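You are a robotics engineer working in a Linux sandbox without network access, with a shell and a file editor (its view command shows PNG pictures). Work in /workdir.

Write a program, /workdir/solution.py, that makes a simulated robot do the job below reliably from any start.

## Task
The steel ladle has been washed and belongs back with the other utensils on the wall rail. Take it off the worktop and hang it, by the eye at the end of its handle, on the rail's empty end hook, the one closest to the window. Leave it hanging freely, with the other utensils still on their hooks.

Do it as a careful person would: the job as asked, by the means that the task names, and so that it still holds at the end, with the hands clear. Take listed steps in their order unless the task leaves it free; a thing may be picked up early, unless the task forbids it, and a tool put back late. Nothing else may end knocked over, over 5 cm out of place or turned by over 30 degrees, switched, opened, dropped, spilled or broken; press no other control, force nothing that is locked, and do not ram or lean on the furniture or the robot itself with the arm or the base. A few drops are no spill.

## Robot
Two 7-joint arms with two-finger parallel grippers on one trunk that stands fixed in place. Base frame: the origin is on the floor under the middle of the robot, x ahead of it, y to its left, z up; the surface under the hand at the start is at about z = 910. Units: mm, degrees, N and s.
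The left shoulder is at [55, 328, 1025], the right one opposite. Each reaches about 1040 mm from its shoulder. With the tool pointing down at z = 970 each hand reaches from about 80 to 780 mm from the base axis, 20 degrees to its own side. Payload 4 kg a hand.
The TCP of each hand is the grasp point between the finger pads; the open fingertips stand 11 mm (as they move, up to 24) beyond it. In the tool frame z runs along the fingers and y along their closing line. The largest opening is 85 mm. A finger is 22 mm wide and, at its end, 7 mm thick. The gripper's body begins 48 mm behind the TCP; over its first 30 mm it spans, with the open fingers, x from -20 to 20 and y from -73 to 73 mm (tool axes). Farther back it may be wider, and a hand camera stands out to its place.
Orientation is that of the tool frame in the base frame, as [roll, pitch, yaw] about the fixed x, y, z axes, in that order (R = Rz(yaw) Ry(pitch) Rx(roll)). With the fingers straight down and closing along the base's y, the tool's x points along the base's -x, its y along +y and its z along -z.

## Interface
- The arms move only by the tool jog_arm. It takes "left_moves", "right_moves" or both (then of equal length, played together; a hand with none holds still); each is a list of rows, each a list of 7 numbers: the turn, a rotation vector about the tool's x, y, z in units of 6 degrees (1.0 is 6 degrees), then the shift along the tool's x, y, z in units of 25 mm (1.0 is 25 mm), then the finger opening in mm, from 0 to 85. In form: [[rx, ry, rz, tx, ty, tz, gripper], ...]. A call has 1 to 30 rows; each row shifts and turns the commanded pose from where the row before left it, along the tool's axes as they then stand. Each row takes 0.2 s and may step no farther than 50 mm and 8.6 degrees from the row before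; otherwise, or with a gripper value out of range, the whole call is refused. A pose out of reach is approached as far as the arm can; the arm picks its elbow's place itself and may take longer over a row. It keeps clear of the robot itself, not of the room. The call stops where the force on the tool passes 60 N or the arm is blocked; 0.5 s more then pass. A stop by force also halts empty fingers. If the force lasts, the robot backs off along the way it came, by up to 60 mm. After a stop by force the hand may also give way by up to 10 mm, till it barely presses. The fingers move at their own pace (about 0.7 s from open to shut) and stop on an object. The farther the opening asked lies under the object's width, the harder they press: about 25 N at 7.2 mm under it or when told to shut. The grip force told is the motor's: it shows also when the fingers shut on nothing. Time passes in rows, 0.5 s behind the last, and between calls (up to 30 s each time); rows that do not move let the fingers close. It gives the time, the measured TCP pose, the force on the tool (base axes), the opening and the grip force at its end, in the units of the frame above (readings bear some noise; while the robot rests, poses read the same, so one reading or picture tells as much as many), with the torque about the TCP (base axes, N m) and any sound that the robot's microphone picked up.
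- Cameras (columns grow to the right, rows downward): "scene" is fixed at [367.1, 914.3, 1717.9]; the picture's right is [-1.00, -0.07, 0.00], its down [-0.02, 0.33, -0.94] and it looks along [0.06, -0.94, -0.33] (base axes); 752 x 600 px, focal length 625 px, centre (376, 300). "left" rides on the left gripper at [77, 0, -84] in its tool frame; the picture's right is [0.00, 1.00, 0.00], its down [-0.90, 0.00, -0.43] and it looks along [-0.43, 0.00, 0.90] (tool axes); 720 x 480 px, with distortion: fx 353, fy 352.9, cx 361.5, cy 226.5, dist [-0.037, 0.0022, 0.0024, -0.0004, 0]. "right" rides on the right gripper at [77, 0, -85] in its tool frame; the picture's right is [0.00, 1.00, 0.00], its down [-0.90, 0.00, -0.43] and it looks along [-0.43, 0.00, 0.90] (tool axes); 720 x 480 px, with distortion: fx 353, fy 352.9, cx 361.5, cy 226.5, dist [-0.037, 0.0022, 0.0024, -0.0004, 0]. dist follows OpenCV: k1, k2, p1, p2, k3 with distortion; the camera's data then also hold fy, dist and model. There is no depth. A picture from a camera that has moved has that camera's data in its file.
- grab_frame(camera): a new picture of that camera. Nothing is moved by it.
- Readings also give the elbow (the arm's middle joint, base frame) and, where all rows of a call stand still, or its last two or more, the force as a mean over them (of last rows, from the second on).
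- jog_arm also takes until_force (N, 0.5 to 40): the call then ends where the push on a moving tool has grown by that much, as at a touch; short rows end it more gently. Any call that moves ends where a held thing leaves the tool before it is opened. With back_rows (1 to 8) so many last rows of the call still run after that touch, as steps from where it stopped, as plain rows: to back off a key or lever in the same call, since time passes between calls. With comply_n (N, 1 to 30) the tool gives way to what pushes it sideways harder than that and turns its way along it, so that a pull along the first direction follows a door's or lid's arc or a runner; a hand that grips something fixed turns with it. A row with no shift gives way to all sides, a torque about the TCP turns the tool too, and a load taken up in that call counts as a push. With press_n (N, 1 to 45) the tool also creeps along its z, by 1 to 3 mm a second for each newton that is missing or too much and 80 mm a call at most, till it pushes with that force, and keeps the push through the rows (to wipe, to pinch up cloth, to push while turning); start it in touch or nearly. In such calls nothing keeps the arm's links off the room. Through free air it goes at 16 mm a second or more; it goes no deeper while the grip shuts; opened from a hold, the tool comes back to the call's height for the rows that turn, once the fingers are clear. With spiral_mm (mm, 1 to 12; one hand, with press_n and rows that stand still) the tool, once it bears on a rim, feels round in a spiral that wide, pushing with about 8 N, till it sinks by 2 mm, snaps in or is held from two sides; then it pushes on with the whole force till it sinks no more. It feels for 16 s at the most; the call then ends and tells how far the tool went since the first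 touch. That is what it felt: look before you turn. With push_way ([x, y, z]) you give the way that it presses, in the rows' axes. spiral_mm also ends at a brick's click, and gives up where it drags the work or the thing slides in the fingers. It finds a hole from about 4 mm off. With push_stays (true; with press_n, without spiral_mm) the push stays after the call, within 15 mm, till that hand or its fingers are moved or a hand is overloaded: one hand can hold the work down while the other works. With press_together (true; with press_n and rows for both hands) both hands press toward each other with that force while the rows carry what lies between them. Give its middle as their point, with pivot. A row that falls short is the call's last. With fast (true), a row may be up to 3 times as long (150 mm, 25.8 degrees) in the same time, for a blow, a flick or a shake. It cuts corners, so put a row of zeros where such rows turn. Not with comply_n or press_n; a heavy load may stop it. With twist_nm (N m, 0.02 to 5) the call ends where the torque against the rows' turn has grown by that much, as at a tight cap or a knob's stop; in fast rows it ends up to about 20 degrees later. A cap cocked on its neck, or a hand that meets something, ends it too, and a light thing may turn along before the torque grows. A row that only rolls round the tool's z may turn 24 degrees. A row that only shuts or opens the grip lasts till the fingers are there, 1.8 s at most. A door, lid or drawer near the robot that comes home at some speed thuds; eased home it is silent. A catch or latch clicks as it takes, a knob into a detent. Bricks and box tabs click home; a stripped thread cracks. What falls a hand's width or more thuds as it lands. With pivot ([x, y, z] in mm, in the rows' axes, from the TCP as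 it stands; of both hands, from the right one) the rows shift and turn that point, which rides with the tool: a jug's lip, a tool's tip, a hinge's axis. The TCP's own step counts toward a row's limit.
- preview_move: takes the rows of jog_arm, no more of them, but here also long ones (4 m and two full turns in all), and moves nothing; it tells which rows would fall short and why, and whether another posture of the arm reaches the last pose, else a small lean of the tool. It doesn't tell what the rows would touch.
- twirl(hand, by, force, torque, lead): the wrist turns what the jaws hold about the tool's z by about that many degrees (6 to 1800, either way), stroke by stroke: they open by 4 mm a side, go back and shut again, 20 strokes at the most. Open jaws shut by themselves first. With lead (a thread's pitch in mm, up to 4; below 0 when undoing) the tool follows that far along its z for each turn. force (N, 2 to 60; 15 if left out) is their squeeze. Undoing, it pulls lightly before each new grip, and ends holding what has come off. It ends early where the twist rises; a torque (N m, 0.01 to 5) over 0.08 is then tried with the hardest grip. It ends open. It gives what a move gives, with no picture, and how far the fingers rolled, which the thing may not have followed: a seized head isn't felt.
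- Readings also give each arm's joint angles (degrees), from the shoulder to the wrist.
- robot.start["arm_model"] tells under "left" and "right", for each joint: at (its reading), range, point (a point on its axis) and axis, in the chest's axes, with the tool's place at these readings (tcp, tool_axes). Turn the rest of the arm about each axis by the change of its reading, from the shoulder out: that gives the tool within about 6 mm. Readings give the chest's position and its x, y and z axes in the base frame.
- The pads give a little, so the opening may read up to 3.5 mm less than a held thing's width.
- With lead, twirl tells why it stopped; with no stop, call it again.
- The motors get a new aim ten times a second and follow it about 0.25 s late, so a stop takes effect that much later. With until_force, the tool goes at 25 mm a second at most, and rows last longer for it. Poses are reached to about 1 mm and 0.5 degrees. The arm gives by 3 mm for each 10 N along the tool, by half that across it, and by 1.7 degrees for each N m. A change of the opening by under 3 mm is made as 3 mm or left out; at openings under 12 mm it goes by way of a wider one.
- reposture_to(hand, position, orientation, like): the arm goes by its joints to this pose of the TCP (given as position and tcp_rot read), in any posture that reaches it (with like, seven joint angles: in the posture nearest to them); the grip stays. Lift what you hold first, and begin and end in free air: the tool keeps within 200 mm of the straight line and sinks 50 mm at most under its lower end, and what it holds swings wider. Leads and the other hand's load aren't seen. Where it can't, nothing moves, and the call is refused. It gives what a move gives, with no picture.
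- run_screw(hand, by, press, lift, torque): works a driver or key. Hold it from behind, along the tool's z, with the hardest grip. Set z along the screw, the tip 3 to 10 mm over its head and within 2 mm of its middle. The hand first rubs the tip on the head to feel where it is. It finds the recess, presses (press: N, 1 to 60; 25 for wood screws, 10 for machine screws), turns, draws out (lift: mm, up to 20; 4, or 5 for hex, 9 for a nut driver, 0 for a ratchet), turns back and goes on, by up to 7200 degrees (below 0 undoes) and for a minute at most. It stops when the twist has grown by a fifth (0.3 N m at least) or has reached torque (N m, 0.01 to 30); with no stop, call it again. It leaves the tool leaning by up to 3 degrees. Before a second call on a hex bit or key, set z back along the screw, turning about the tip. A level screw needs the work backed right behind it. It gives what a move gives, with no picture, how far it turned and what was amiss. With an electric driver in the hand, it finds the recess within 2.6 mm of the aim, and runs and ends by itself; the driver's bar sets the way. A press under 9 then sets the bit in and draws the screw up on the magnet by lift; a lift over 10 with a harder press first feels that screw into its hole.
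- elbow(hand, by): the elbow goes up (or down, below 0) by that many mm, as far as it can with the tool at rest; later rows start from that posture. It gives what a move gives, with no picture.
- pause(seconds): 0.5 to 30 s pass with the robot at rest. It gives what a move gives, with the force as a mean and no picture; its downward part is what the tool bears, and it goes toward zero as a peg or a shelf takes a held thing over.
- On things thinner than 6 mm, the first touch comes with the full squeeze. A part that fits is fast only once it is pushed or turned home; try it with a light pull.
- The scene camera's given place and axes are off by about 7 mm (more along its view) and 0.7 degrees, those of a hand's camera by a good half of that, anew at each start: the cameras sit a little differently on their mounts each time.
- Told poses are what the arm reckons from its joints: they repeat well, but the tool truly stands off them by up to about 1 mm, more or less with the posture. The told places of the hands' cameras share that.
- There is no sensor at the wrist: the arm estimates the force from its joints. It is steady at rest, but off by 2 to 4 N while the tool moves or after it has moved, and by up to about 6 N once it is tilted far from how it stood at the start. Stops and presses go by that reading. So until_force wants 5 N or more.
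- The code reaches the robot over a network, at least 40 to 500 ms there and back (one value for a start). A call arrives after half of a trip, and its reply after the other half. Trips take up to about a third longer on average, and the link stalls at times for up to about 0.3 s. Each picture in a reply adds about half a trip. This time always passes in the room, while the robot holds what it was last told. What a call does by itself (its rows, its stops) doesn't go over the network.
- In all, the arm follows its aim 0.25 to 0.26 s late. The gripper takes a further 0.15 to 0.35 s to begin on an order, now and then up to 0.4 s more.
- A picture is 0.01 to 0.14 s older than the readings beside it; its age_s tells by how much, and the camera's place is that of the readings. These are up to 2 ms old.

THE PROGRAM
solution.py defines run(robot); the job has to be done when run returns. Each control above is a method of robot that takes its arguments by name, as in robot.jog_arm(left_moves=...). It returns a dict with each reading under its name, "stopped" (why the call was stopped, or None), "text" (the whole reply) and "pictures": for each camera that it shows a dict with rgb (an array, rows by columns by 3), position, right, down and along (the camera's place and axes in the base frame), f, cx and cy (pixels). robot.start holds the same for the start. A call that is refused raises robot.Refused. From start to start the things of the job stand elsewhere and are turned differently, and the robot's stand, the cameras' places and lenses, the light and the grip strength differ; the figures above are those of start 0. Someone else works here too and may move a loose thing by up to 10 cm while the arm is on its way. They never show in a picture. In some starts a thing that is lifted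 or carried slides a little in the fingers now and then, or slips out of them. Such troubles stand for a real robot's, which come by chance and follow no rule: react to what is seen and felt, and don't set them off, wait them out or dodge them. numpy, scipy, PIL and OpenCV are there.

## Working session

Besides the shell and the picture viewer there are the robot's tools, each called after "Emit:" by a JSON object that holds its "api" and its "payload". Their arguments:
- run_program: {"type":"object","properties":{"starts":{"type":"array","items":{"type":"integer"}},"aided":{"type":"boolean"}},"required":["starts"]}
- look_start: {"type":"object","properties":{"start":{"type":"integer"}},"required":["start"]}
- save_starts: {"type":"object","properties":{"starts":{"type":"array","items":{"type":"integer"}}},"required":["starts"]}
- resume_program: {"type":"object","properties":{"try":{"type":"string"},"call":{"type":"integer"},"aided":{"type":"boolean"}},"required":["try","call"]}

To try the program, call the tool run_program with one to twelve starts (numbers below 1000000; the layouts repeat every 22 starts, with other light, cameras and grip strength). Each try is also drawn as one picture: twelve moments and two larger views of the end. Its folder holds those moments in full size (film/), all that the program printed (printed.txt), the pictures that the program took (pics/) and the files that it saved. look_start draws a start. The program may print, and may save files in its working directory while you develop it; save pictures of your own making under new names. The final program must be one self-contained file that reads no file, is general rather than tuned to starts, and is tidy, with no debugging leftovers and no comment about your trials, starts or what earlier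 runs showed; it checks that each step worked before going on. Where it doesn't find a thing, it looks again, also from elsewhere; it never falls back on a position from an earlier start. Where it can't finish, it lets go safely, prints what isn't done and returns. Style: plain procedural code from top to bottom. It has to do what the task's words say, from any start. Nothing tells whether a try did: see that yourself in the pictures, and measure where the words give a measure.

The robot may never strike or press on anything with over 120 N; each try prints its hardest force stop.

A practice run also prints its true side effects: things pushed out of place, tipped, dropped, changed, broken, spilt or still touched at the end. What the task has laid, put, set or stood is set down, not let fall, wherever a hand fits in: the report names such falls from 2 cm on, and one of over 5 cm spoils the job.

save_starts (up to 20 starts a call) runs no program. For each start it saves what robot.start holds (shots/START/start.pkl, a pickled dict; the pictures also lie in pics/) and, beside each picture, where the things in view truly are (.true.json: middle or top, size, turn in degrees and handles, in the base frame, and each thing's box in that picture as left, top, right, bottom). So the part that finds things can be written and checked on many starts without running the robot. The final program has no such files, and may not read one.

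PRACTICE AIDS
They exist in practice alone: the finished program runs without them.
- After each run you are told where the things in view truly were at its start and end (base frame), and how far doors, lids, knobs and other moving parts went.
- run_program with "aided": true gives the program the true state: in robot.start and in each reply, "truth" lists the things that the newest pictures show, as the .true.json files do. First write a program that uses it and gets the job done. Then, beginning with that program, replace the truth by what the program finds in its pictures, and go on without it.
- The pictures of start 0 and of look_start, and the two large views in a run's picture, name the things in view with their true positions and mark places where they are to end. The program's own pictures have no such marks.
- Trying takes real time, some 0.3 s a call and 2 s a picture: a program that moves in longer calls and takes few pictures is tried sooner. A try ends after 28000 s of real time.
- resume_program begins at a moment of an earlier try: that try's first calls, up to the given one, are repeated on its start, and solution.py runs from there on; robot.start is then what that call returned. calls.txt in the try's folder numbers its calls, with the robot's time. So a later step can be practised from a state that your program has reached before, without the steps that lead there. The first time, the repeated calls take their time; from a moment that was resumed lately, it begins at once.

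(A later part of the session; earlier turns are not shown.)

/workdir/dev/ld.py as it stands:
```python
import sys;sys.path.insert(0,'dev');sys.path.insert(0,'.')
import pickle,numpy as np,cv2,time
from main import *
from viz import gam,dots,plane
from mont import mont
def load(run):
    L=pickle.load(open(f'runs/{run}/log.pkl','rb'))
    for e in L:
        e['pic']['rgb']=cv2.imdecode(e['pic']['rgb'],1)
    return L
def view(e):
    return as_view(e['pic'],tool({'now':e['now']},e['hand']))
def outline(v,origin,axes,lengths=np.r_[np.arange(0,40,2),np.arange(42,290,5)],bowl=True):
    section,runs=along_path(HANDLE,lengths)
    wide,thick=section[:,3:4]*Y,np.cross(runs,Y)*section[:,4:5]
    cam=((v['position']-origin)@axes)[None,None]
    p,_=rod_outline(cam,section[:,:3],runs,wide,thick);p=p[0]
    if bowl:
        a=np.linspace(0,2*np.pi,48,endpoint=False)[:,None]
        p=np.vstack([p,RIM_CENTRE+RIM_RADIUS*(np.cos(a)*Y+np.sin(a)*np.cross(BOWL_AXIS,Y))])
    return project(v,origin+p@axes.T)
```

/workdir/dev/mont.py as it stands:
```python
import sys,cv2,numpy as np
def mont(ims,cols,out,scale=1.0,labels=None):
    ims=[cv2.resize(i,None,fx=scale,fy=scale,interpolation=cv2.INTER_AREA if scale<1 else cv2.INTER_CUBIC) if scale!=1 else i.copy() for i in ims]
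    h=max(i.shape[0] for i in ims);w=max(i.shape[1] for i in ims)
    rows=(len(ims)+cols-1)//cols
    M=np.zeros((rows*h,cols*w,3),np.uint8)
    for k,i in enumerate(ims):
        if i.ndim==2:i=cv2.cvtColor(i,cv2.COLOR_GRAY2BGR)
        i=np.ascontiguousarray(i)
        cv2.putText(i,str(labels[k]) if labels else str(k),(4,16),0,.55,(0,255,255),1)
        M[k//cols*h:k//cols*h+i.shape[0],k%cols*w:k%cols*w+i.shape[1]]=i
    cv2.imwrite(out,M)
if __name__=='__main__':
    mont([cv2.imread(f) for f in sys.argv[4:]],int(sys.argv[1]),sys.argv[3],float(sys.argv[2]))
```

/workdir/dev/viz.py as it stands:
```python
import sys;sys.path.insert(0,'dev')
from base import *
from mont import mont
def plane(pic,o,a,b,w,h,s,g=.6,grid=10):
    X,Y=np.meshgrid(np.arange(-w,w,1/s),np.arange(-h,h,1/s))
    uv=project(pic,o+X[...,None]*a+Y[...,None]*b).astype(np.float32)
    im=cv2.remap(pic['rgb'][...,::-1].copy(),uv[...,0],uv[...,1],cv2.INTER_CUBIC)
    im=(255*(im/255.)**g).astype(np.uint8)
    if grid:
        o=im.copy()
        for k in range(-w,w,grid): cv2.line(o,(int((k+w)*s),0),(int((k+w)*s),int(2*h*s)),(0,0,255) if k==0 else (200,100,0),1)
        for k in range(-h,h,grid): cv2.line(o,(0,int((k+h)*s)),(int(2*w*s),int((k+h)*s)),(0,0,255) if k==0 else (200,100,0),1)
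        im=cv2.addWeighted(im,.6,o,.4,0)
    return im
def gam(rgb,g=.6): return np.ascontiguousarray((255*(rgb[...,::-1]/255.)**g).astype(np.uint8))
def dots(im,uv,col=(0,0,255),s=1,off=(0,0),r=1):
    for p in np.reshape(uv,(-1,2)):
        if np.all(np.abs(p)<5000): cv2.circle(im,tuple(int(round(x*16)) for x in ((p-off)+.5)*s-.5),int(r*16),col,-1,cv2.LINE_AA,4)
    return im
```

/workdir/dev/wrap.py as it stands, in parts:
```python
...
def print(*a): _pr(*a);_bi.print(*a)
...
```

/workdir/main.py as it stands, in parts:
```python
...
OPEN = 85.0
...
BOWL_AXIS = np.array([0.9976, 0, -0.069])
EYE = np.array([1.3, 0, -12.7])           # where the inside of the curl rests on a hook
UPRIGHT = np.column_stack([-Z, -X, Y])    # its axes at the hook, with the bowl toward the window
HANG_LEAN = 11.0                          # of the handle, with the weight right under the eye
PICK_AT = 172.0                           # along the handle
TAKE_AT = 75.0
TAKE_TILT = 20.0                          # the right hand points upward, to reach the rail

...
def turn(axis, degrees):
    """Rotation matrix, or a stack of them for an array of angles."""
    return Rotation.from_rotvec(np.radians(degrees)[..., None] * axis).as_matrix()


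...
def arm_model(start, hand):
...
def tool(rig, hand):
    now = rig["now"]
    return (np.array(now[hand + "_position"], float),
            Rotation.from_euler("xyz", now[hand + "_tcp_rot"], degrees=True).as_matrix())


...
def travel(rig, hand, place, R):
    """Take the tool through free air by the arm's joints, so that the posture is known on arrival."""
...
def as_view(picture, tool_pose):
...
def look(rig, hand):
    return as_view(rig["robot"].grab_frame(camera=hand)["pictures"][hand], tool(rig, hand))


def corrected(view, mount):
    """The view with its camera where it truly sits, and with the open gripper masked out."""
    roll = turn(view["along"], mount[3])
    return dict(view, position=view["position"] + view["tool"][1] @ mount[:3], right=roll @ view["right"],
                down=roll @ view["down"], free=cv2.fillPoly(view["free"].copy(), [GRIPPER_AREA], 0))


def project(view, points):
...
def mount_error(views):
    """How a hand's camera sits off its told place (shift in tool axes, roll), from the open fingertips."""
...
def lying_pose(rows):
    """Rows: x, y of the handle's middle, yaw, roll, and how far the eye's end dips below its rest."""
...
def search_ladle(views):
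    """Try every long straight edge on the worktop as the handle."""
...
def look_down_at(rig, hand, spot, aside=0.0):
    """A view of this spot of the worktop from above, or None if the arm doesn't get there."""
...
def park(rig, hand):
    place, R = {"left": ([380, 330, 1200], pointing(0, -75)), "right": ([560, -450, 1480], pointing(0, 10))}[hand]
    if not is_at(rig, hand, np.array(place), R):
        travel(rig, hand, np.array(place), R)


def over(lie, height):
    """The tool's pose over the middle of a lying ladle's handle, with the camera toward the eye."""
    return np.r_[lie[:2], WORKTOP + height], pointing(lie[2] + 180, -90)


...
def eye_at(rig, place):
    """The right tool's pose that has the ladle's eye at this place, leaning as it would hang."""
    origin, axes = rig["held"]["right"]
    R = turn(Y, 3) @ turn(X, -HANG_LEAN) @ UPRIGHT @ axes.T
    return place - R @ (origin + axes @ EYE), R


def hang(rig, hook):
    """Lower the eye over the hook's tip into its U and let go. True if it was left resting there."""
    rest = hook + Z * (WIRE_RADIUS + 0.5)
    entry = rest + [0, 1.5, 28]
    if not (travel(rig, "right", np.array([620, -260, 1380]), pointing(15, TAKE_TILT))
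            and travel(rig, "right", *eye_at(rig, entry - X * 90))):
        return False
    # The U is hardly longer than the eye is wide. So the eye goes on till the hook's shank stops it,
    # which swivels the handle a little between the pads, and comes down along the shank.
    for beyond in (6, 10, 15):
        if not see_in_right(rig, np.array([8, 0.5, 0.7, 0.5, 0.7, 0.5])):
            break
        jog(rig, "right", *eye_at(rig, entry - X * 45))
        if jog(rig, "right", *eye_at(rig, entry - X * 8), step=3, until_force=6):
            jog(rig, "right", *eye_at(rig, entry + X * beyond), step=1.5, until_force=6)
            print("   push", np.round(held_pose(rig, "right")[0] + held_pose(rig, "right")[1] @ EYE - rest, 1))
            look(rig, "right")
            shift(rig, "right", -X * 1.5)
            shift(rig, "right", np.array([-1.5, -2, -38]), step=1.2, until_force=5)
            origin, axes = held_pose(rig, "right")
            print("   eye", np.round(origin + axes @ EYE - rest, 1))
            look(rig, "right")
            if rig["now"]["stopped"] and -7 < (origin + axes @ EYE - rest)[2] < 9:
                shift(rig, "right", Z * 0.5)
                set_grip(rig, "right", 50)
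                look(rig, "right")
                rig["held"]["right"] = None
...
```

View /workdir/pics/a.png

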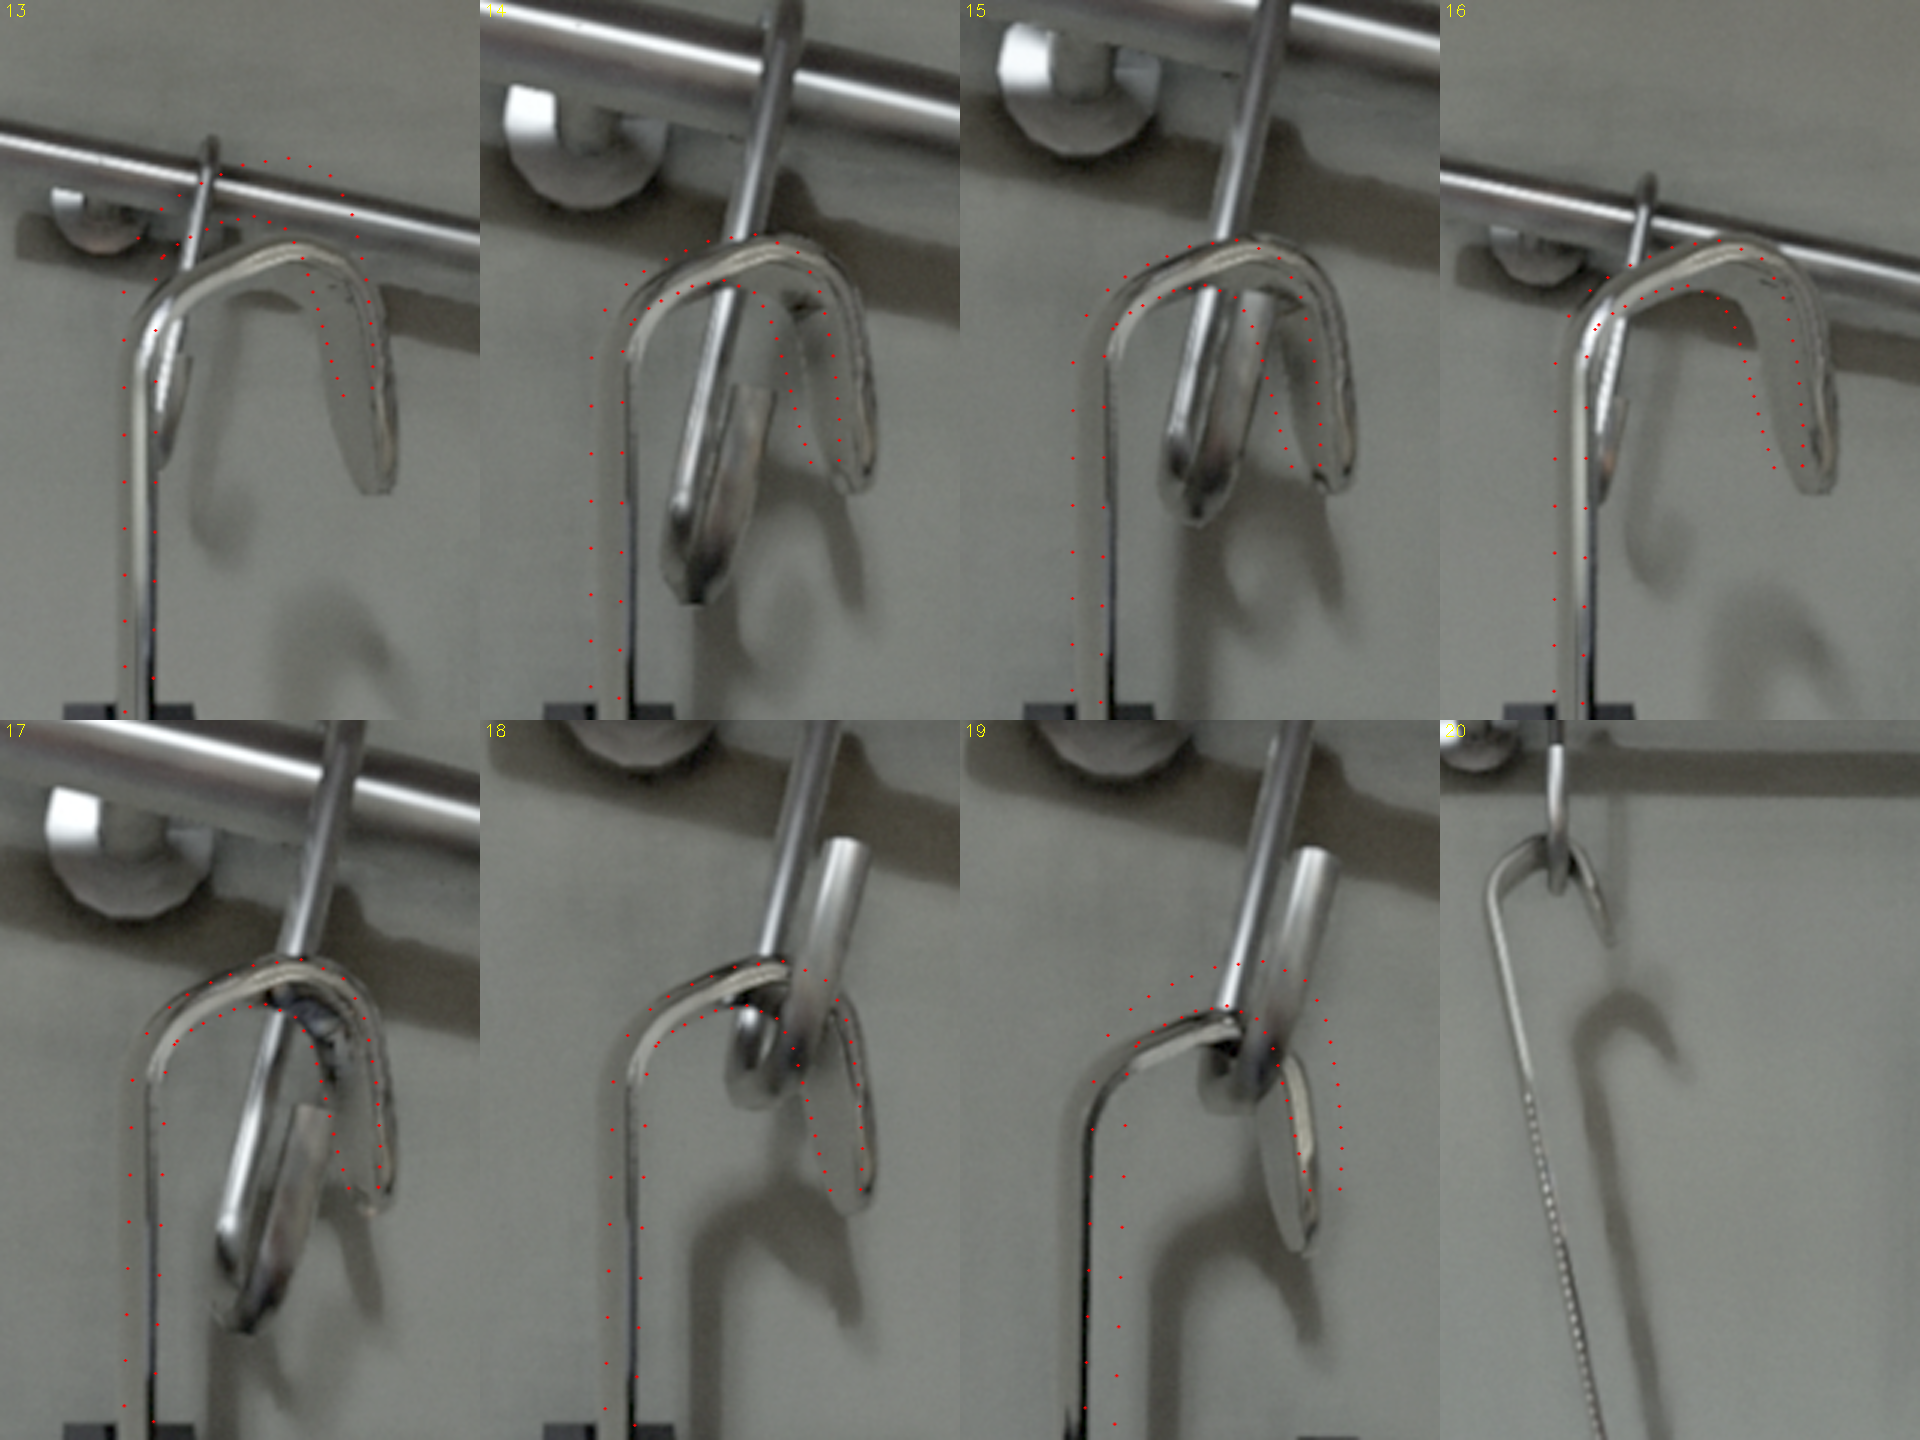

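View /workdir/runs/011_start7/film.png

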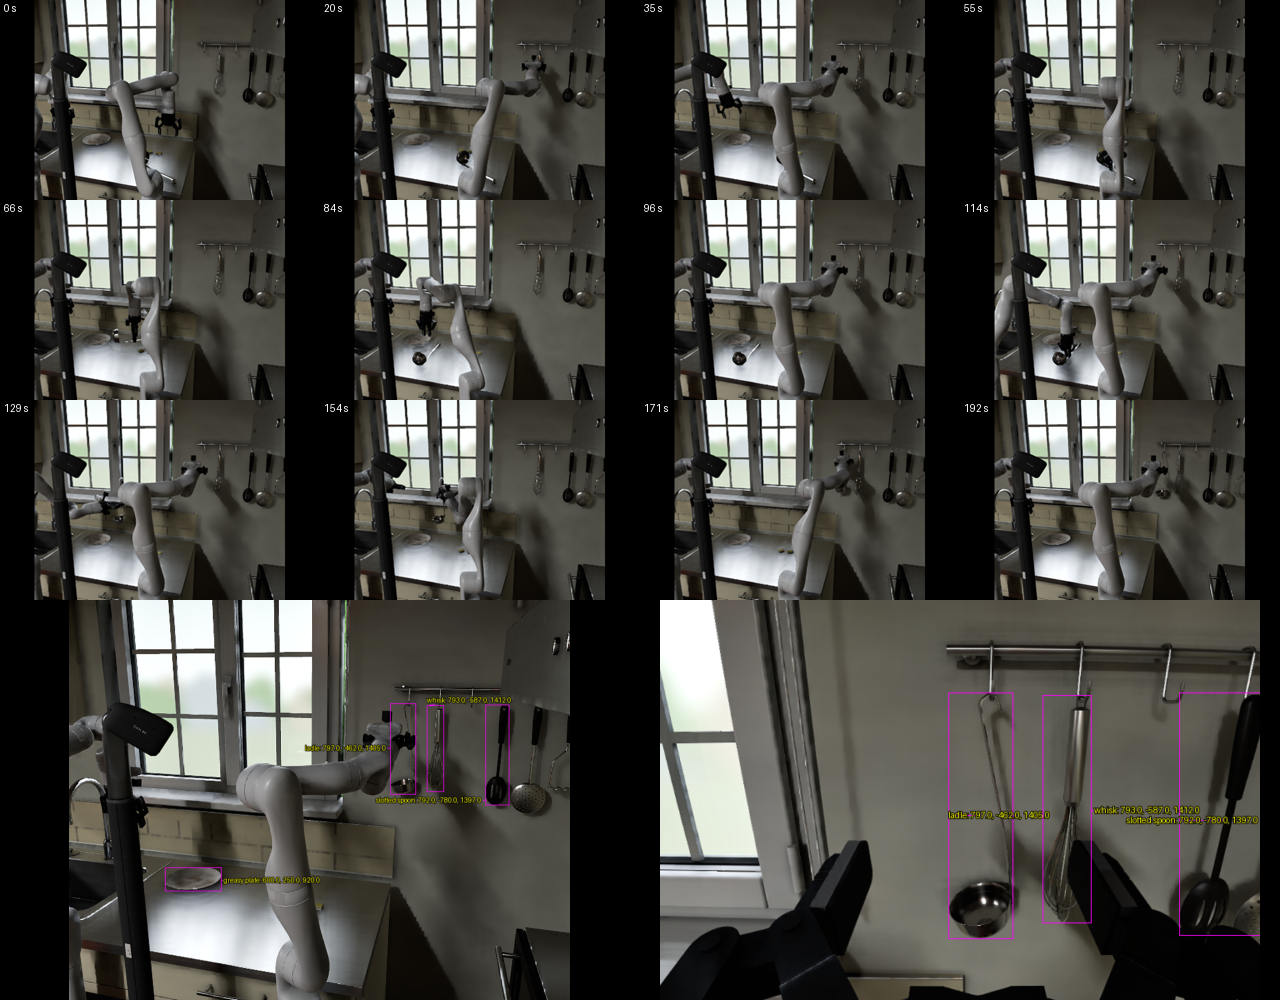

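```bash
cd /workdir && python3 - <<'E'
s=open('main.py').read()
s=s.replace('EYE = np.array([1.3, 0, -12.7]) ','EYE = np.array([1.5, 0, -14.2]) ').replace('HANG_LEAN = 11.0','HANG_LEAN = 12.0').replace('TAKE_TILT = 20.0','TAKE_TILT = 24.0')
s=s.replace("turn(Y, 3) @ turn(X, -HANG_LEAN)","turn(X, -HANG_LEAN)").replace("entry = rest + [0, 1.5, 28]","entry = rest + Z * 28").replace("np.array([-1.5, -2, -38])","np.array([-1.5, 0, -38])")
open('main.py','w').write(s)
E
cat > dev/e6.py <<'E'

def run(robot):
    hands = ("left", "right")
    rig = {"robot": robot, "now": robot.start, "grip": dict.fromkeys(hands, OPEN), "held": {}, "mount": {},
           "arms": {hand: arm_model(robot.start, hand) for hand in hands}}
    first = {hand: as_view(robot.start["pictures"][hand], tool(rig, hand)) for hand in hands}
    for h in hands: rig["mount"][h] = mount_error([first[h]])
    park(rig,'right')
    for spot in ([370, -60], [370, -230], [350, 150], [540, -120], [540, 150]):
        look_down_at(rig, "left", spot)
    T=robot.truth
    lie=np.array([*T['centre'][:2],T['yaw'],0,0])
    if travel(rig,'left',*over(lie,125)): look(rig,'left')
E
cat main.py dev/e6.py dev/wrap.py > solution.py
```

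```text
(no output)
```

Emit:
{"api": "run_program", "payload": {"starts": [0,1,2,4,8,9,10,12,15,18,19,20], "aided": true}}

```text
start 0: the program ran to its end; ended at 39 s after 17 calls; force stops 0; side effects: none; picture: runs/012_start0/film.png
truly, at the start (base frame, mm): ladle middle [329.0, -74.0, 954.0], turned 2.0 degrees; left utensil rail hook top [792.0, -430.0, 1555.0], turned -90.0 degrees; dishwasher tablet middle [530.0, -191.0, 917.0], turned 90.0 degrees; greasy plate middle [600.0, 300.0, 920.0], turned 90.0 degrees; dishwasher tablet middle [530.0, -131.0, 917.0], turned 115.0 degrees; dishwasher tablet middle [530.0, -71.0, 917.0], turned 140.0 degrees
truly, at the end (base frame, mm): ladle middle [377.0, -40.0, 945.0], turned 12.0 degrees; left utensil rail hook top [792.0, -430.0, 1555.0], turned -90.0 degrees; dishwasher tablet middle [530.0, -71.0, 917.0], turned 140.0 degrees; dishwasher tablet middle [530.0, -131.0, 917.0], turned 115.0 degrees; whisk middle [793.0, -537.0, 1412.0], turned 92.0 degrees; dishwasher tablet middle [530.0, -191.0, 917.0], turned 90.0 degrees; slotted spoon middle [792.0, -730.0, 1397.0], turned 173.0 degrees

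start 1: the program ran to its end; ended at 36 s after 16 calls; force stops 0; side effects: none; picture: runs/012_start1/film.png
truly, at the start (base frame, mm): ladle middle [446.0, -176.0, 954.0], turned 110.0 degrees; left utensil rail hook top [892.0, -430.0, 1555.0], turned -90.0 degrees; dishwasher tablet middle [630.0, -191.0, 917.0], turned 90.0 degrees; dishwasher tablet middle [630.0, -131.0, 917.0], turned 115.0 degrees; greasy plate middle [700.0, 300.0, 920.0], turned 90.0 degrees; dishwasher tablet middle [630.0, -71.0, 917.0], turned 140.0 degrees
truly, at the end (base frame, mm): ladle middle [461.0, -228.0, 954.0], turned 110.0 degrees; left utensil rail hook top [892.0, -430.0, 1555.0], turned -90.0 degrees; dishwasher tablet middle [630.0, -191.0, 917.0], turned 90.0 degrees; dishwasher tablet middle [630.0, -131.0, 917.0], turned 115.0 degrees; dishwasher tablet middle [630.0, -71.0, 917.0], turned 140.0 degrees; whisk middle [893.0, -537.0, 1412.0], turned 92.0 degrees; slotted spoon middle [892.0, -730.0, 1397.0], turned 173.0 degrees

start 2: the program ran to its end; ended at 39 s after 17 calls; force stops 0; side effects: none; picture: runs/012_start2/film.png
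truly, at the start (base frame, mm): ladle middle [291.0, -232.0, 954.0], turned -26.0 degrees; left utensil rail hook top [792.0, -430.0, 1555.0], turned -90.0 degrees; dishwasher tablet middle [530.0, -191.0, 917.0], turned 90.0 degrees; greasy plate middle [600.0, 300.0, 920.0], turned 90.0 degrees; dishwasher tablet middle [530.0, -131.0, 917.0], turned 115.0 degrees; dishwasher tablet middle [530.0, -71.0, 917.0], turned 140.0 degrees; top kitchen sink unit drawer middle [416.0, -48.0, 786.0], slid to 0.0 (shut 0.0, open 475.0)
truly, at the end (base frame, mm): ladle middle [304.0, -171.0, 950.0], turned -12.0 degrees; left utensil rail hook top [792.0, -430.0, 1555.0], turned -90.0 degrees; whisk middle [793.0, -537.0, 1412.0], turned 92.0 degrees; dishwasher tablet middle [530.0, -191.0, 917.0], turned 90.0 degrees; dishwasher tablet middle [530.0, -131.0, 917.0], turned 115.0 degrees; dishwasher tablet middle [530.0, -71.0, 917.0], turned 140.0 degrees; top kitchen sink unit drawer middle [416.0, -48.0, 786.0], slid to 0.0 (shut 0.0, open 475.0); slotted spoon middle [792.0, -730.0, 1397.0], turned 173.0 degrees
truly, parts that move: top kitchen sink unit drawer slides from 0 (shut) to 475 (open) mm: 0 at the start, 0 to 0 on the way, 0 at the end

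start 4: the program ran to its end; ended at 37 s after 16 calls; force stops 0; side effects: none; picture: runs/012_start4/film.png
truly, at the start (base frame, mm): ladle middle [269.0, 83.0, 954.0], turned 96.0 degrees; left utensil rail hook top [842.0, -430.0, 1555.0], turned -90.0 degrees; dishwasher tablet middle [580.0, -191.0, 917.0], turned 90.0 degrees; greasy plate middle [650.0, 300.0, 920.0], turned 90.0 degrees; dishwasher tablet middle [580.0, -131.0, 917.0], turned 115.0 degrees; dishwasher tablet middle [580.0, -71.0, 917.0], turned 140.0 degrees
truly, at the end (base frame, mm): ladle middle [269.0, 83.0, 954.0], turned 96.0 degrees; left utensil rail hook top [842.0, -430.0, 1555.0], turned -90.0 degrees; whisk middle [843.0, -537.0, 1412.0], turned 92.0 degrees; top kitchen sink unit drawer middle [466.0, -48.0, 786.0], slid to 0.0 (shut 0.0, open 475.0); slotted spoon middle [842.0, -730.0, 1397.0], turned 173.0 degrees; dishwasher tablet middle [580.0, -191.0, 917.0], turned 90.0 degrees
truly, parts that move: top kitchen sink unit drawer slides from 0 (shut) to 475 (open) mm: 0 at the start, 0 to 0 on the way, 0 at the end

start 8: the program ran to its end; ended at 40 s after 17 calls; force stops 0; side effects: none; picture: runs/012_start8/film.png
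truly, at the start (base frame, mm): ladle middle [310.0, 28.0, 954.0], turned -98.0 degrees; left utensil rail hook top [842.0, -430.0, 1555.0], turned -90.0 degrees; dishwasher tablet middle [580.0, -191.0, 917.0], turned 90.0 degrees; greasy plate middle [650.0, 300.0, 920.0], turned 90.0 degrees; dishwasher tablet middle [580.0, -131.0, 917.0], turned 115.0 degrees; dishwasher tablet middle [580.0, -71.0, 917.0], turned 140.0 degrees
truly, at the end (base frame, mm): ladle middle [310.0, 28.0, 954.0], turned -98.0 degrees; left utensil rail hook top [842.0, -430.0, 1555.0], turned -90.0 degrees; whisk middle [843.0, -537.0, 1412.0], turned 92.0 degrees; top kitchen sink unit drawer middle [466.0, -48.0, 786.0], slid to 0.0 (shut 0.0, open 475.0); dishwasher tablet middle [580.0, -71.0, 917.0], turned 140.0 degrees; dishwasher tablet middle [580.0, -131.0, 917.0], turned 115.0 degrees; dishwasher tablet middle [580.0, -191.0, 917.0], turned 90.0 degrees; slotted spoon middle [842.0, -730.0, 1397.0], turned 173.0 degrees; second kitchen sink unit drawer middle [466.0, -48.0, 641.0], slid to 0.0 (shut 0.0, open 475.0)
truly, parts that move: top kitchen sink unit drawer slides from 0 (shut) to 475 (open) mm: 0 at the start, 0 to 0 on the way, 0 at the end; second kitchen sink unit drawer slides from 0 (shut) to 475 (open) mm: 0 at the start, 0 to 0 on the way, 0 at the end

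start 9: the program ran to its end; ended at 38 s after 17 calls; force stops 0; side effects: none; picture: runs/012_start9/film.png
truly, at the start (base frame, mm): ladle middle [372.0, -197.0, 954.0], turned 6.0 degrees; left utensil rail hook top [842.0, -430.0, 1555.0], turned -90.0 degrees; dishwasher tablet middle [580.0, -191.0, 917.0], turned 90.0 degrees; greasy plate middle [650.0, 300.0, 920.0], turned 90.0 degrees; dishwasher tablet middle [580.0, -131.0, 917.0], turned 115.0 degrees; dishwasher tablet middle [580.0, -71.0, 917.0], turned 140.0 degrees
truly, at the end (base frame, mm): ladle middle [369.0, -299.0, 951.0], turned -8.0 degrees; left utensil rail hook top [842.0, -430.0, 1555.0], turned -90.0 degrees; dishwasher tablet middle [580.0, -191.0, 917.0], turned 90.0 degrees; dishwasher tablet middle [580.0, -131.0, 917.0], turned 115.0 degrees; dishwasher tablet middle [580.0, -71.0, 917.0], turned 140.0 degrees; whisk middle [843.0, -537.0, 1412.0], turned 92.0 degrees; slotted spoon middle [842.0, -730.0, 1397.0], turned 173.0 degrees

start 10: the program ran to its end; ended at 44 s after 18 calls; force stops 0; side effects: none; picture: runs/012_start10/film.png
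truly, at the start (base frame, mm): ladle middle [254.0, 9.0, 954.0], turned -94.0 degrees; left utensil rail hook top [792.0, -480.0, 1555.0], turned -90.0 degrees; dishwasher tablet middle [530.0, -241.0, 917.0], turned 90.0 degrees; dishwasher tablet middle [530.0, -181.0, 917.0], turned 115.0 degrees; greasy plate middle [600.0, 250.0, 920.0], turned 90.0 degrees; dishwasher tablet middle [530.0, -121.0, 917.0], turned 140.0 degrees; top kitchen sink unit drawer middle [416.0, -98.0, 786.0], slid to 0.0 (shut 0.0, open 475.0)
truly, at the end (base frame, mm): ladle middle [254.0, 9.0, 954.0], turned -94.0 degrees; left utensil rail hook top [792.0, -480.0, 1555.0], turned -90.0 degrees; whisk middle [793.0, -587.0, 1412.0], turned 92.0 degrees; top kitchen sink unit drawer middle [416.0, -98.0, 786.0], slid to 0.0 (shut 0.0, open 475.0); dishwasher tablet middle [530.0, -121.0, 917.0], turned 140.0 degrees; dishwasher tablet middle [530.0, -181.0, 917.0], turned 115.0 degrees; dishwasher tablet middle [530.0, -241.0, 917.0], turned 90.0 degrees; slotted spoon middle [792.0, -780.0, 1397.0], turned 173.0 degrees; greasy plate middle [600.0, 250.0, 920.0], turned 90.0 degrees; second kitchen sink unit drawer middle [416.0, -98.0, 641.0], slid to 0.0 (shut 0.0, open 475.0)
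truly, parts that move: top kitchen sink unit drawer slides from 0 (shut) to 475 (open) mm: 0 at the start, 0 to 0 on the way, 0 at the end; second kitchen sink unit drawer slides from 0 (shut) to 475 (open) mm: 0 at the start, 0 to 0 on the way, 0 at the end

start 12: the program ran to its end; ended at 41 s after 18 calls; force stops 0; side effects: none; picture: runs/012_start12/film.png
truly, at the start (base frame, mm): ladle middle [291.0, -172.0, 954.0], turned -124.0 degrees; left utensil rail hook top [792.0, -430.0, 1555.0], turned -90.0 degrees; dishwasher tablet middle [530.0, -191.0, 917.0], turned 90.0 degrees; greasy plate middle [600.0, 300.0, 920.0], turned 90.0 degrees; dishwasher tablet middle [530.0, -131.0, 917.0], turned 115.0 degrees; dishwasher tablet middle [530.0, -71.0, 917.0], turned 140.0 degrees; top kitchen sink unit drawer middle [416.0, -48.0, 786.0], slid to 0.0 (shut 0.0, open 475.0)
truly, at the end (base frame, mm): ladle middle [291.0, -172.0, 954.0], turned -124.0 degrees; left utensil rail hook top [792.0, -430.0, 1555.0], turned -90.0 degrees; whisk middle [793.0, -537.0, 1412.0], turned 92.0 degrees; dishwasher tablet middle [530.0, -191.0, 917.0], turned 90.0 degrees; dishwasher tablet middle [530.0, -71.0, 917.0], turned 140.0 degrees; top kitchen sink unit drawer middle [416.0, -48.0, 786.0], slid to 0.0 (shut 0.0, open 475.0); slotted spoon middle [792.0, -730.0, 1397.0], turned 173.0 degrees; second kitchen sink unit drawer middle [416.0, -48.0, 641.0], slid to 0.0 (shut 0.0, open 475.0)
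truly, parts that move: top kitchen sink unit drawer slides from 0 (shut) to 475 (open) mm: 0 at the start, 0 to 0 on the way, 0 at the end; second kitchen sink unit drawer slides from 0 (shut) to 475 (open) mm: 0 at the start, 0 to 0 on the way, 0 at the end

start 15: the program ran to its end; ended at 36 s after 17 calls; force stops 0; side effects: none; picture: runs/012_start15/film.png
truly, at the start (base frame, mm): ladle middle [285.0, 220.0, 954.0], turned 77.0 degrees; left utensil rail hook top [842.0, -430.0, 1555.0], turned -90.0 degrees; dishwasher tablet middle [580.0, -191.0, 917.0], turned 90.0 degrees; greasy plate middle [650.0, 300.0, 920.0], turned 90.0 degrees; dishwasher tablet middle [580.0, -131.0, 917.0], turned 115.0 degrees; dishwasher tablet middle [580.0, -71.0, 917.0], turned 140.0 degrees
truly, at the end (base frame, mm): ladle middle [285.0, 220.0, 954.0], turned 77.0 degrees; left utensil rail hook top [842.0, -430.0, 1555.0], turned -90.0 degrees; whisk middle [843.0, -537.0, 1412.0], turned 92.0 degrees; greasy plate middle [650.0, 300.0, 920.0], turned 90.0 degrees; slotted spoon middle [842.0, -730.0, 1397.0], turned 173.0 degrees; top kitchen sink unit drawer middle [466.0, -48.0, 786.0], slid to 0.0 (shut 0.0, open 475.0); dishwasher tablet middle [580.0, -71.0, 917.0], turned 140.0 degrees
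truly, parts that move: top kitchen sink unit drawer slides from 0 (shut) to 475 (open) mm: 0 at the start, 0 to 0 on the way, 0 at the end

start 18: the program ran to its end; ended at 33 s after 16 calls; force stops 0; side effects: none; picture: runs/012_start18/film.png
truly, at the start (base frame, mm): ladle middle [463.0, -91.0, 954.0], turned 124.0 degrees; left utensil rail hook top [892.0, -430.0, 1555.0], turned -90.0 degrees; dishwasher tablet middle [630.0, -191.0, 917.0], turned 90.0 degrees; dishwasher tablet middle [630.0, -131.0, 917.0], turned 115.0 degrees; greasy plate middle [700.0, 300.0, 920.0], turned 90.0 degrees; dishwasher tablet middle [630.0, -71.0, 917.0], turned 140.0 degrees
truly, at the end (base frame, mm): ladle middle [422.0, -10.0, 954.0], turned 123.0 degrees; left utensil rail hook top [892.0, -430.0, 1555.0], turned -90.0 degrees; dishwasher tablet middle [630.0, -71.0, 917.0], turned 140.0 degrees; dishwasher tablet middle [630.0, -131.0, 917.0], turned 115.0 degrees; dishwasher tablet middle [630.0, -191.0, 917.0], turned 90.0 degrees; whisk middle [893.0, -537.0, 1412.0], turned 92.0 degrees; slotted spoon middle [892.0, -730.0, 1397.0], turned 173.0 degrees

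start 19: the program ran to its end; ended at 36 s after 16 calls; force stops 0; side effects: none; picture: runs/012_start19/film.png
truly, at the start (base frame, mm): ladle middle [288.0, 175.0, 954.0], turned 83.0 degrees; left utensil rail hook top [842.0, -430.0, 1555.0], turned -90.0 degrees; dishwasher tablet middle [580.0, -191.0, 917.0], turned 90.0 degrees; greasy plate middle [650.0, 300.0, 920.0], turned 90.0 degrees; dishwasher tablet middle [580.0, -131.0, 917.0], turned 115.0 degrees; dishwasher tablet middle [580.0, -71.0, 917.0], turned 140.0 degrees
truly, at the end (base frame, mm): ladle middle [288.0, 124.0, 954.0], turned 82.0 degrees; left utensil rail hook top [842.0, -430.0, 1555.0], turned -90.0 degrees; whisk middle [843.0, -537.0, 1412.0], turned 92.0 degrees; dishwasher tablet middle [580.0, -71.0, 917.0], turned 140.0 degrees; greasy plate middle [650.0, 300.0, 920.0], turned 90.0 degrees; slotted spoon middle [842.0, -730.0, 1397.0], turned 173.0 degrees; dishwasher tablet middle [580.0, -131.0, 917.0], turned 115.0 degrees

start 20: the program ran to its end; ended at 40 s after 18 calls; force stops 0; side effects: none; picture: runs/012_start20/film.png
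truly, at the start (base frame, mm): ladle middle [372.0, -35.0, 954.0], turned -78.0 degrees; left utensil rail hook top [792.0, -430.0, 1555.0], turned -90.0 degrees; dishwasher tablet middle [530.0, -191.0, 917.0], turned 90.0 degrees; greasy plate middle [600.0, 300.0, 920.0], turned 90.0 degrees; dishwasher tablet middle [530.0, -131.0, 917.0], turned 115.0 degrees; dishwasher tablet middle [530.0, -71.0, 917.0], turned 140.0 degrees
truly, at the end (base frame, mm): ladle middle [403.0, -112.0, 954.0], turned -77.0 degrees; left utensil rail hook top [792.0, -430.0, 1555.0], turned -90.0 degrees; dishwasher tablet middle [530.0, -71.0, 917.0], turned 140.0 degrees; dishwasher tablet middle [530.0, -131.0, 917.0], turned 115.0 degrees; whisk middle [793.0, -537.0, 1412.0], turned 92.0 degrees; dishwasher tablet middle [530.0, -191.0, 917.0], turned 90.0 degrees; slotted spoon middle [792.0, -730.0, 1397.0], turned 173.0 degrees; greasy plate middle [600.0, 300.0, 920.0], turned 90.0 degrees
```

```bash
cd /workdir && cat > dev/t8.py <<'E'
from ld import *
import glob,main
from multiprocessing import Pool
np.set_printoptions(suppress=True,linewidth=200)
def one(run):
    L=load(run);out=[]
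    for i,e in enumerate(L):
        if e['hand']!='left' or any((e.get('held') or {}).values()) or e['truth']['centre'][2]>960: continue
        m=e['mount']['left'] if e.get('mount') else mount_error([view(e)])
        v=corrected(view(e),m);lie,q=search_ladle([v]);T=e['truth']
        if lie is None: out.append((run,i,T,None,0,False,0,None));continue
        o,a=lying_pose(lie[None]);c=o[0]+a[0]@[152,0,32]
        ok=np.linalg.norm(c[:2]-T['centre'][:2])<25 and abs((lie[2]-T['yaw']+180)%360-180)<10
        # how much of the true ladle is in view
        u=turn(Z,T['yaw'])@X;pts=np.array(T['centre'])-Z*20+np.outer(np.linspace(-150,150,11),u);px=project(v,pts)
        vis=cv2.remap(v['free'],px[None].astype(np.float32),None,cv2.INTER_NEAREST)[0]
        out.append((run,i,T,lie,q,ok,''.join('#' if x else '.' for x in vis),c))
    return out
if __name__=='__main__':
    runs=[r[5:] for p in sys.argv[1:] for r in sorted(glob.glob(f'runs/{p}_start*'))]
    R=sum(Pool(2).map(one,runs),[])
    pickle.dump(R,open('dev/search.pkl','wb'))
    print('true',np.round(sorted(r[4] for r in R if r[5]),2))
    print('false',np.round(sorted(r[4] for r in R if not r[5]),2))
    for r in R:
        if (not r[5] and (r[4]>.25 or r[6]==11*'#')) or (r[5] and (r[4]<.3 or r[2]['tilt']>5)): print(r[0],r[1],r[5],r[6],round(r[4],2),np.round(r[3]),list(r[2].values()))
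E
time python3 dev/t8.py 012 009 010
```

```text
true [0.17 0.23 0.31 0.32 0.32 0.32 0.33 0.35 0.35 0.35 0.36 0.37 0.37 0.38 0.38 0.39 0.4  0.4  0.41 0.41 0.41 0.42 0.42 0.42 0.42 0.43 0.43 0.43 0.44 0.44 0.45 0.45 0.45 0.46 0.46 0.46 0.47 0.47 0.47
 0.47 0.48 0.48 0.49 0.49 0.49 0.49 0.49 0.49 0.5  0.51 0.51 0.52 0.53 0.53 0.53 0.53 0.53 0.54 0.54 0.54 0.55 0.55 0.56 0.56 0.56 0.56 0.56 0.56 0.57 0.57 0.57 0.58 0.58 0.58 0.59 0.6  0.61 0.62
 0.63]
false [0.13 0.17 0.18 0.18 0.19 0.2  0.2  0.21 0.21 0.21 0.22 0.22 0.23 0.23 0.24 0.24 0.24 0.26 0.26 0.26 0.29 0.3  0.3  0.3  0.32 0.32 0.33 0.34 0.34 0.34 0.35 0.35 0.38 0.39 0.44 0.44 0.46]
012_start0 2 False ########... 0.3 [278. -65. 184. -54.   1.] [[329.0, -74.0, 954.0], 2.0, 0]
012_start0 5 True ########### 0.35 [371. -13.  17.  57.   0.] [[377.0, -40.0, 945.0], 12.0, 52]
012_start1 1 False ########... 0.32 [ 164. -455.   -3.    8.   -2.] [[446.0, -176.0, 954.0], 110.0, 0]
012_start1 2 False ..........# 0.44 [471. 487. 179.  43.   1.] [[446.0, -176.0, 954.0], 110.0, 0]
012_start10 4 False ##......### 0.39 [506. 460.  -1. -48.   1.] [[254.0, 9.0, 954.0], -94.0, 0]
012_start12 2 False #######.... 0.3 [ 315. -129.   57.   44.    1.] [[291.0, -172.0, 954.0], -124.0, 0]
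012_start15 1 False ........... 0.35 [ 120. -453.   -2.   20.   -1.] [[285.0, 220.0, 954.0], 77.0, 0]
012_start18 1 False ######..... 0.34 [ 158. -449.   -2.   18.    1.] [[463.0, -91.0, 954.0], 124.0, 0]
012_start18 2 False ........### 0.46 [464. 477. 178.  55.  -1.] [[463.0, -91.0, 954.0], 124.0, 0]
012_start18 5 False #########.. 0.26 [ 493. -104.  131.   67.   -0.] [[422.0, -10.0, 954.0], 123.0, 0]
012_start19 0 False ########... 0.29 [283. 129. 262.  33.  -1.] [[288.0, 175.0, 954.0], 83.0, 0]
012_start19 1 False #.......... 0.33 [ 117. -457.   -2.   -3.    1.] [[288.0, 175.0, 954.0], 83.0, 0]
012_start2 0 False ########... 0.3 [ 253. -214.  159.   -8.    0.] [[291.0, -232.0, 954.0], -26.0, 0]
012_start2 5 True ..#####.... 0.42 [ 303. -154.  351.   34.    0.] [[304.0, -171.0, 950.0], -12.0, 28]
012_start20 2 False ########... 0.26 [365.  11. 102. -43.  -1.] [[372.0, -35.0, 954.0], -78.0, 0]
012_start4 1 False ####....... 0.35 [ 119. -456.   -0.   21.   -0.] [[269.0, 83.0, 954.0], 96.0, 0]
012_start9 2 False ..##....... 0.32 [225. 125.  87. -85.   2.] [[372.0, -197.0, 954.0], 6.0, 0]
012_start9 4 False .......#### 0.38 [ 406. -178.    7.   42.    1.] [[372.0, -197.0, 954.0], 6.0, 0]
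012_start9 5 True ...#####... 0.23 [ 363. -286.   -3.   47.    0.] [[368.0, -307.0, 949.0], -8.0, 33]
009_start13 6 False .........#. 0.44 [468. 498. 180. -55.   1.] [[422.0, -215.0, 954.0], -174.0, 0]
009_start16 8 False ........### 0.34 [ 118. -448.   -1.   17.   -0.] [[405.0, 9.0, 954.0], -95.0, 0]
009_start16 13 True ....####... 0.17 [405.  10. -95.   6.   0.] [[404.0, 9.0, 954.0], -95.0, 1]
009_start6 8 False ...######.. 0.26 [  74. -452.   -1.   16.   -0.] [[286.0, 12.0, 949.0], -19.0, 3]
009_start7 7 False .....###### 0.34 [ 331. -252.   56.   24.    1.] [[317.0, -284.0, 954.0], 56.0, 0]
010_start16 25 True .########## 0.44 [403. -39. 273.  57.  -1.] [[372.0, -41.0, 945.0], -90.0, 52]
010_start16 26 True ..######### 0.56 [400. -38. 274.  56.   0.] [[372.0, -41.0, 945.0], -90.0, 52]
010_start16 27 True .########## 0.49 [416. -15. -93. -56.  -1.] [[446.0, -16.0, 946.0], -87.0, 56]
010_start16 28 True ..######### 0.56 [418. -13. -93. -56.   0.] [[446.0, -16.0, 946.0], -87.0, 56]
010_start5 25 True .########## 0.44 [400. -43. 275.  53.   0.] [[376.0, -44.0, 945.0], -90.0, 52]
010_start5 26 True ..######### 0.53 [405. -40. -84.  62.  -1.] [[376.0, -44.0, 945.0], -90.0, 52]
010_start5 27 True ##########. 0.32 [461. -23. 261. -56.  -1.] [[493.0, -27.0, 946.0], -95.0, 56]
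010_start5 30 True ...######## 0.42 [ 464.  -25. -101.  -62.   -1.] [[493.0, -27.0, 946.0], -95.0, 56]
010_start5 31 True ..######### 0.38 [ 466.  -21. -102.  -61.   -0.] [[493.0, -27.0, 946.0], -95.0, 56]
real	0m43.840s
user	1m17.775s
sys	0m5.251s
```

```bash
cd /workdir && cat > dev/t9.py <<'E'
from ld import *
np.set_printoptions(suppress=True,linewidth=200)
R=pickle.load(open('dev/search.pkl','rb'));cache={}
sel=[r for r in R if (not r[5] and r[4]>.28) or (r[5] and r[4]<.37)]
ims=[];lab=[]
for r in sel:
    L=cache.setdefault(r[0],None) or load(r[0]);cache[r[0]]=L;e=L[r[1]]
    m=e['mount']['left'] if e.get('mount') else mount_error([view(e)])
    v=corrected(view(e),m);o,a=lying_pose(r[3][None]);im=gam(v['rgb']);dots(im,outline(v,o[0],a[0]),r=1.5);ims.append(im);lab.append(f'{r[0]} {r[1]} {r[5]} {r[4]:.2f}')
mont(ims[:20],4,'pics/a.png',.62,lab)
E
python3 dev/t9.py
```

```text
(no output)
```

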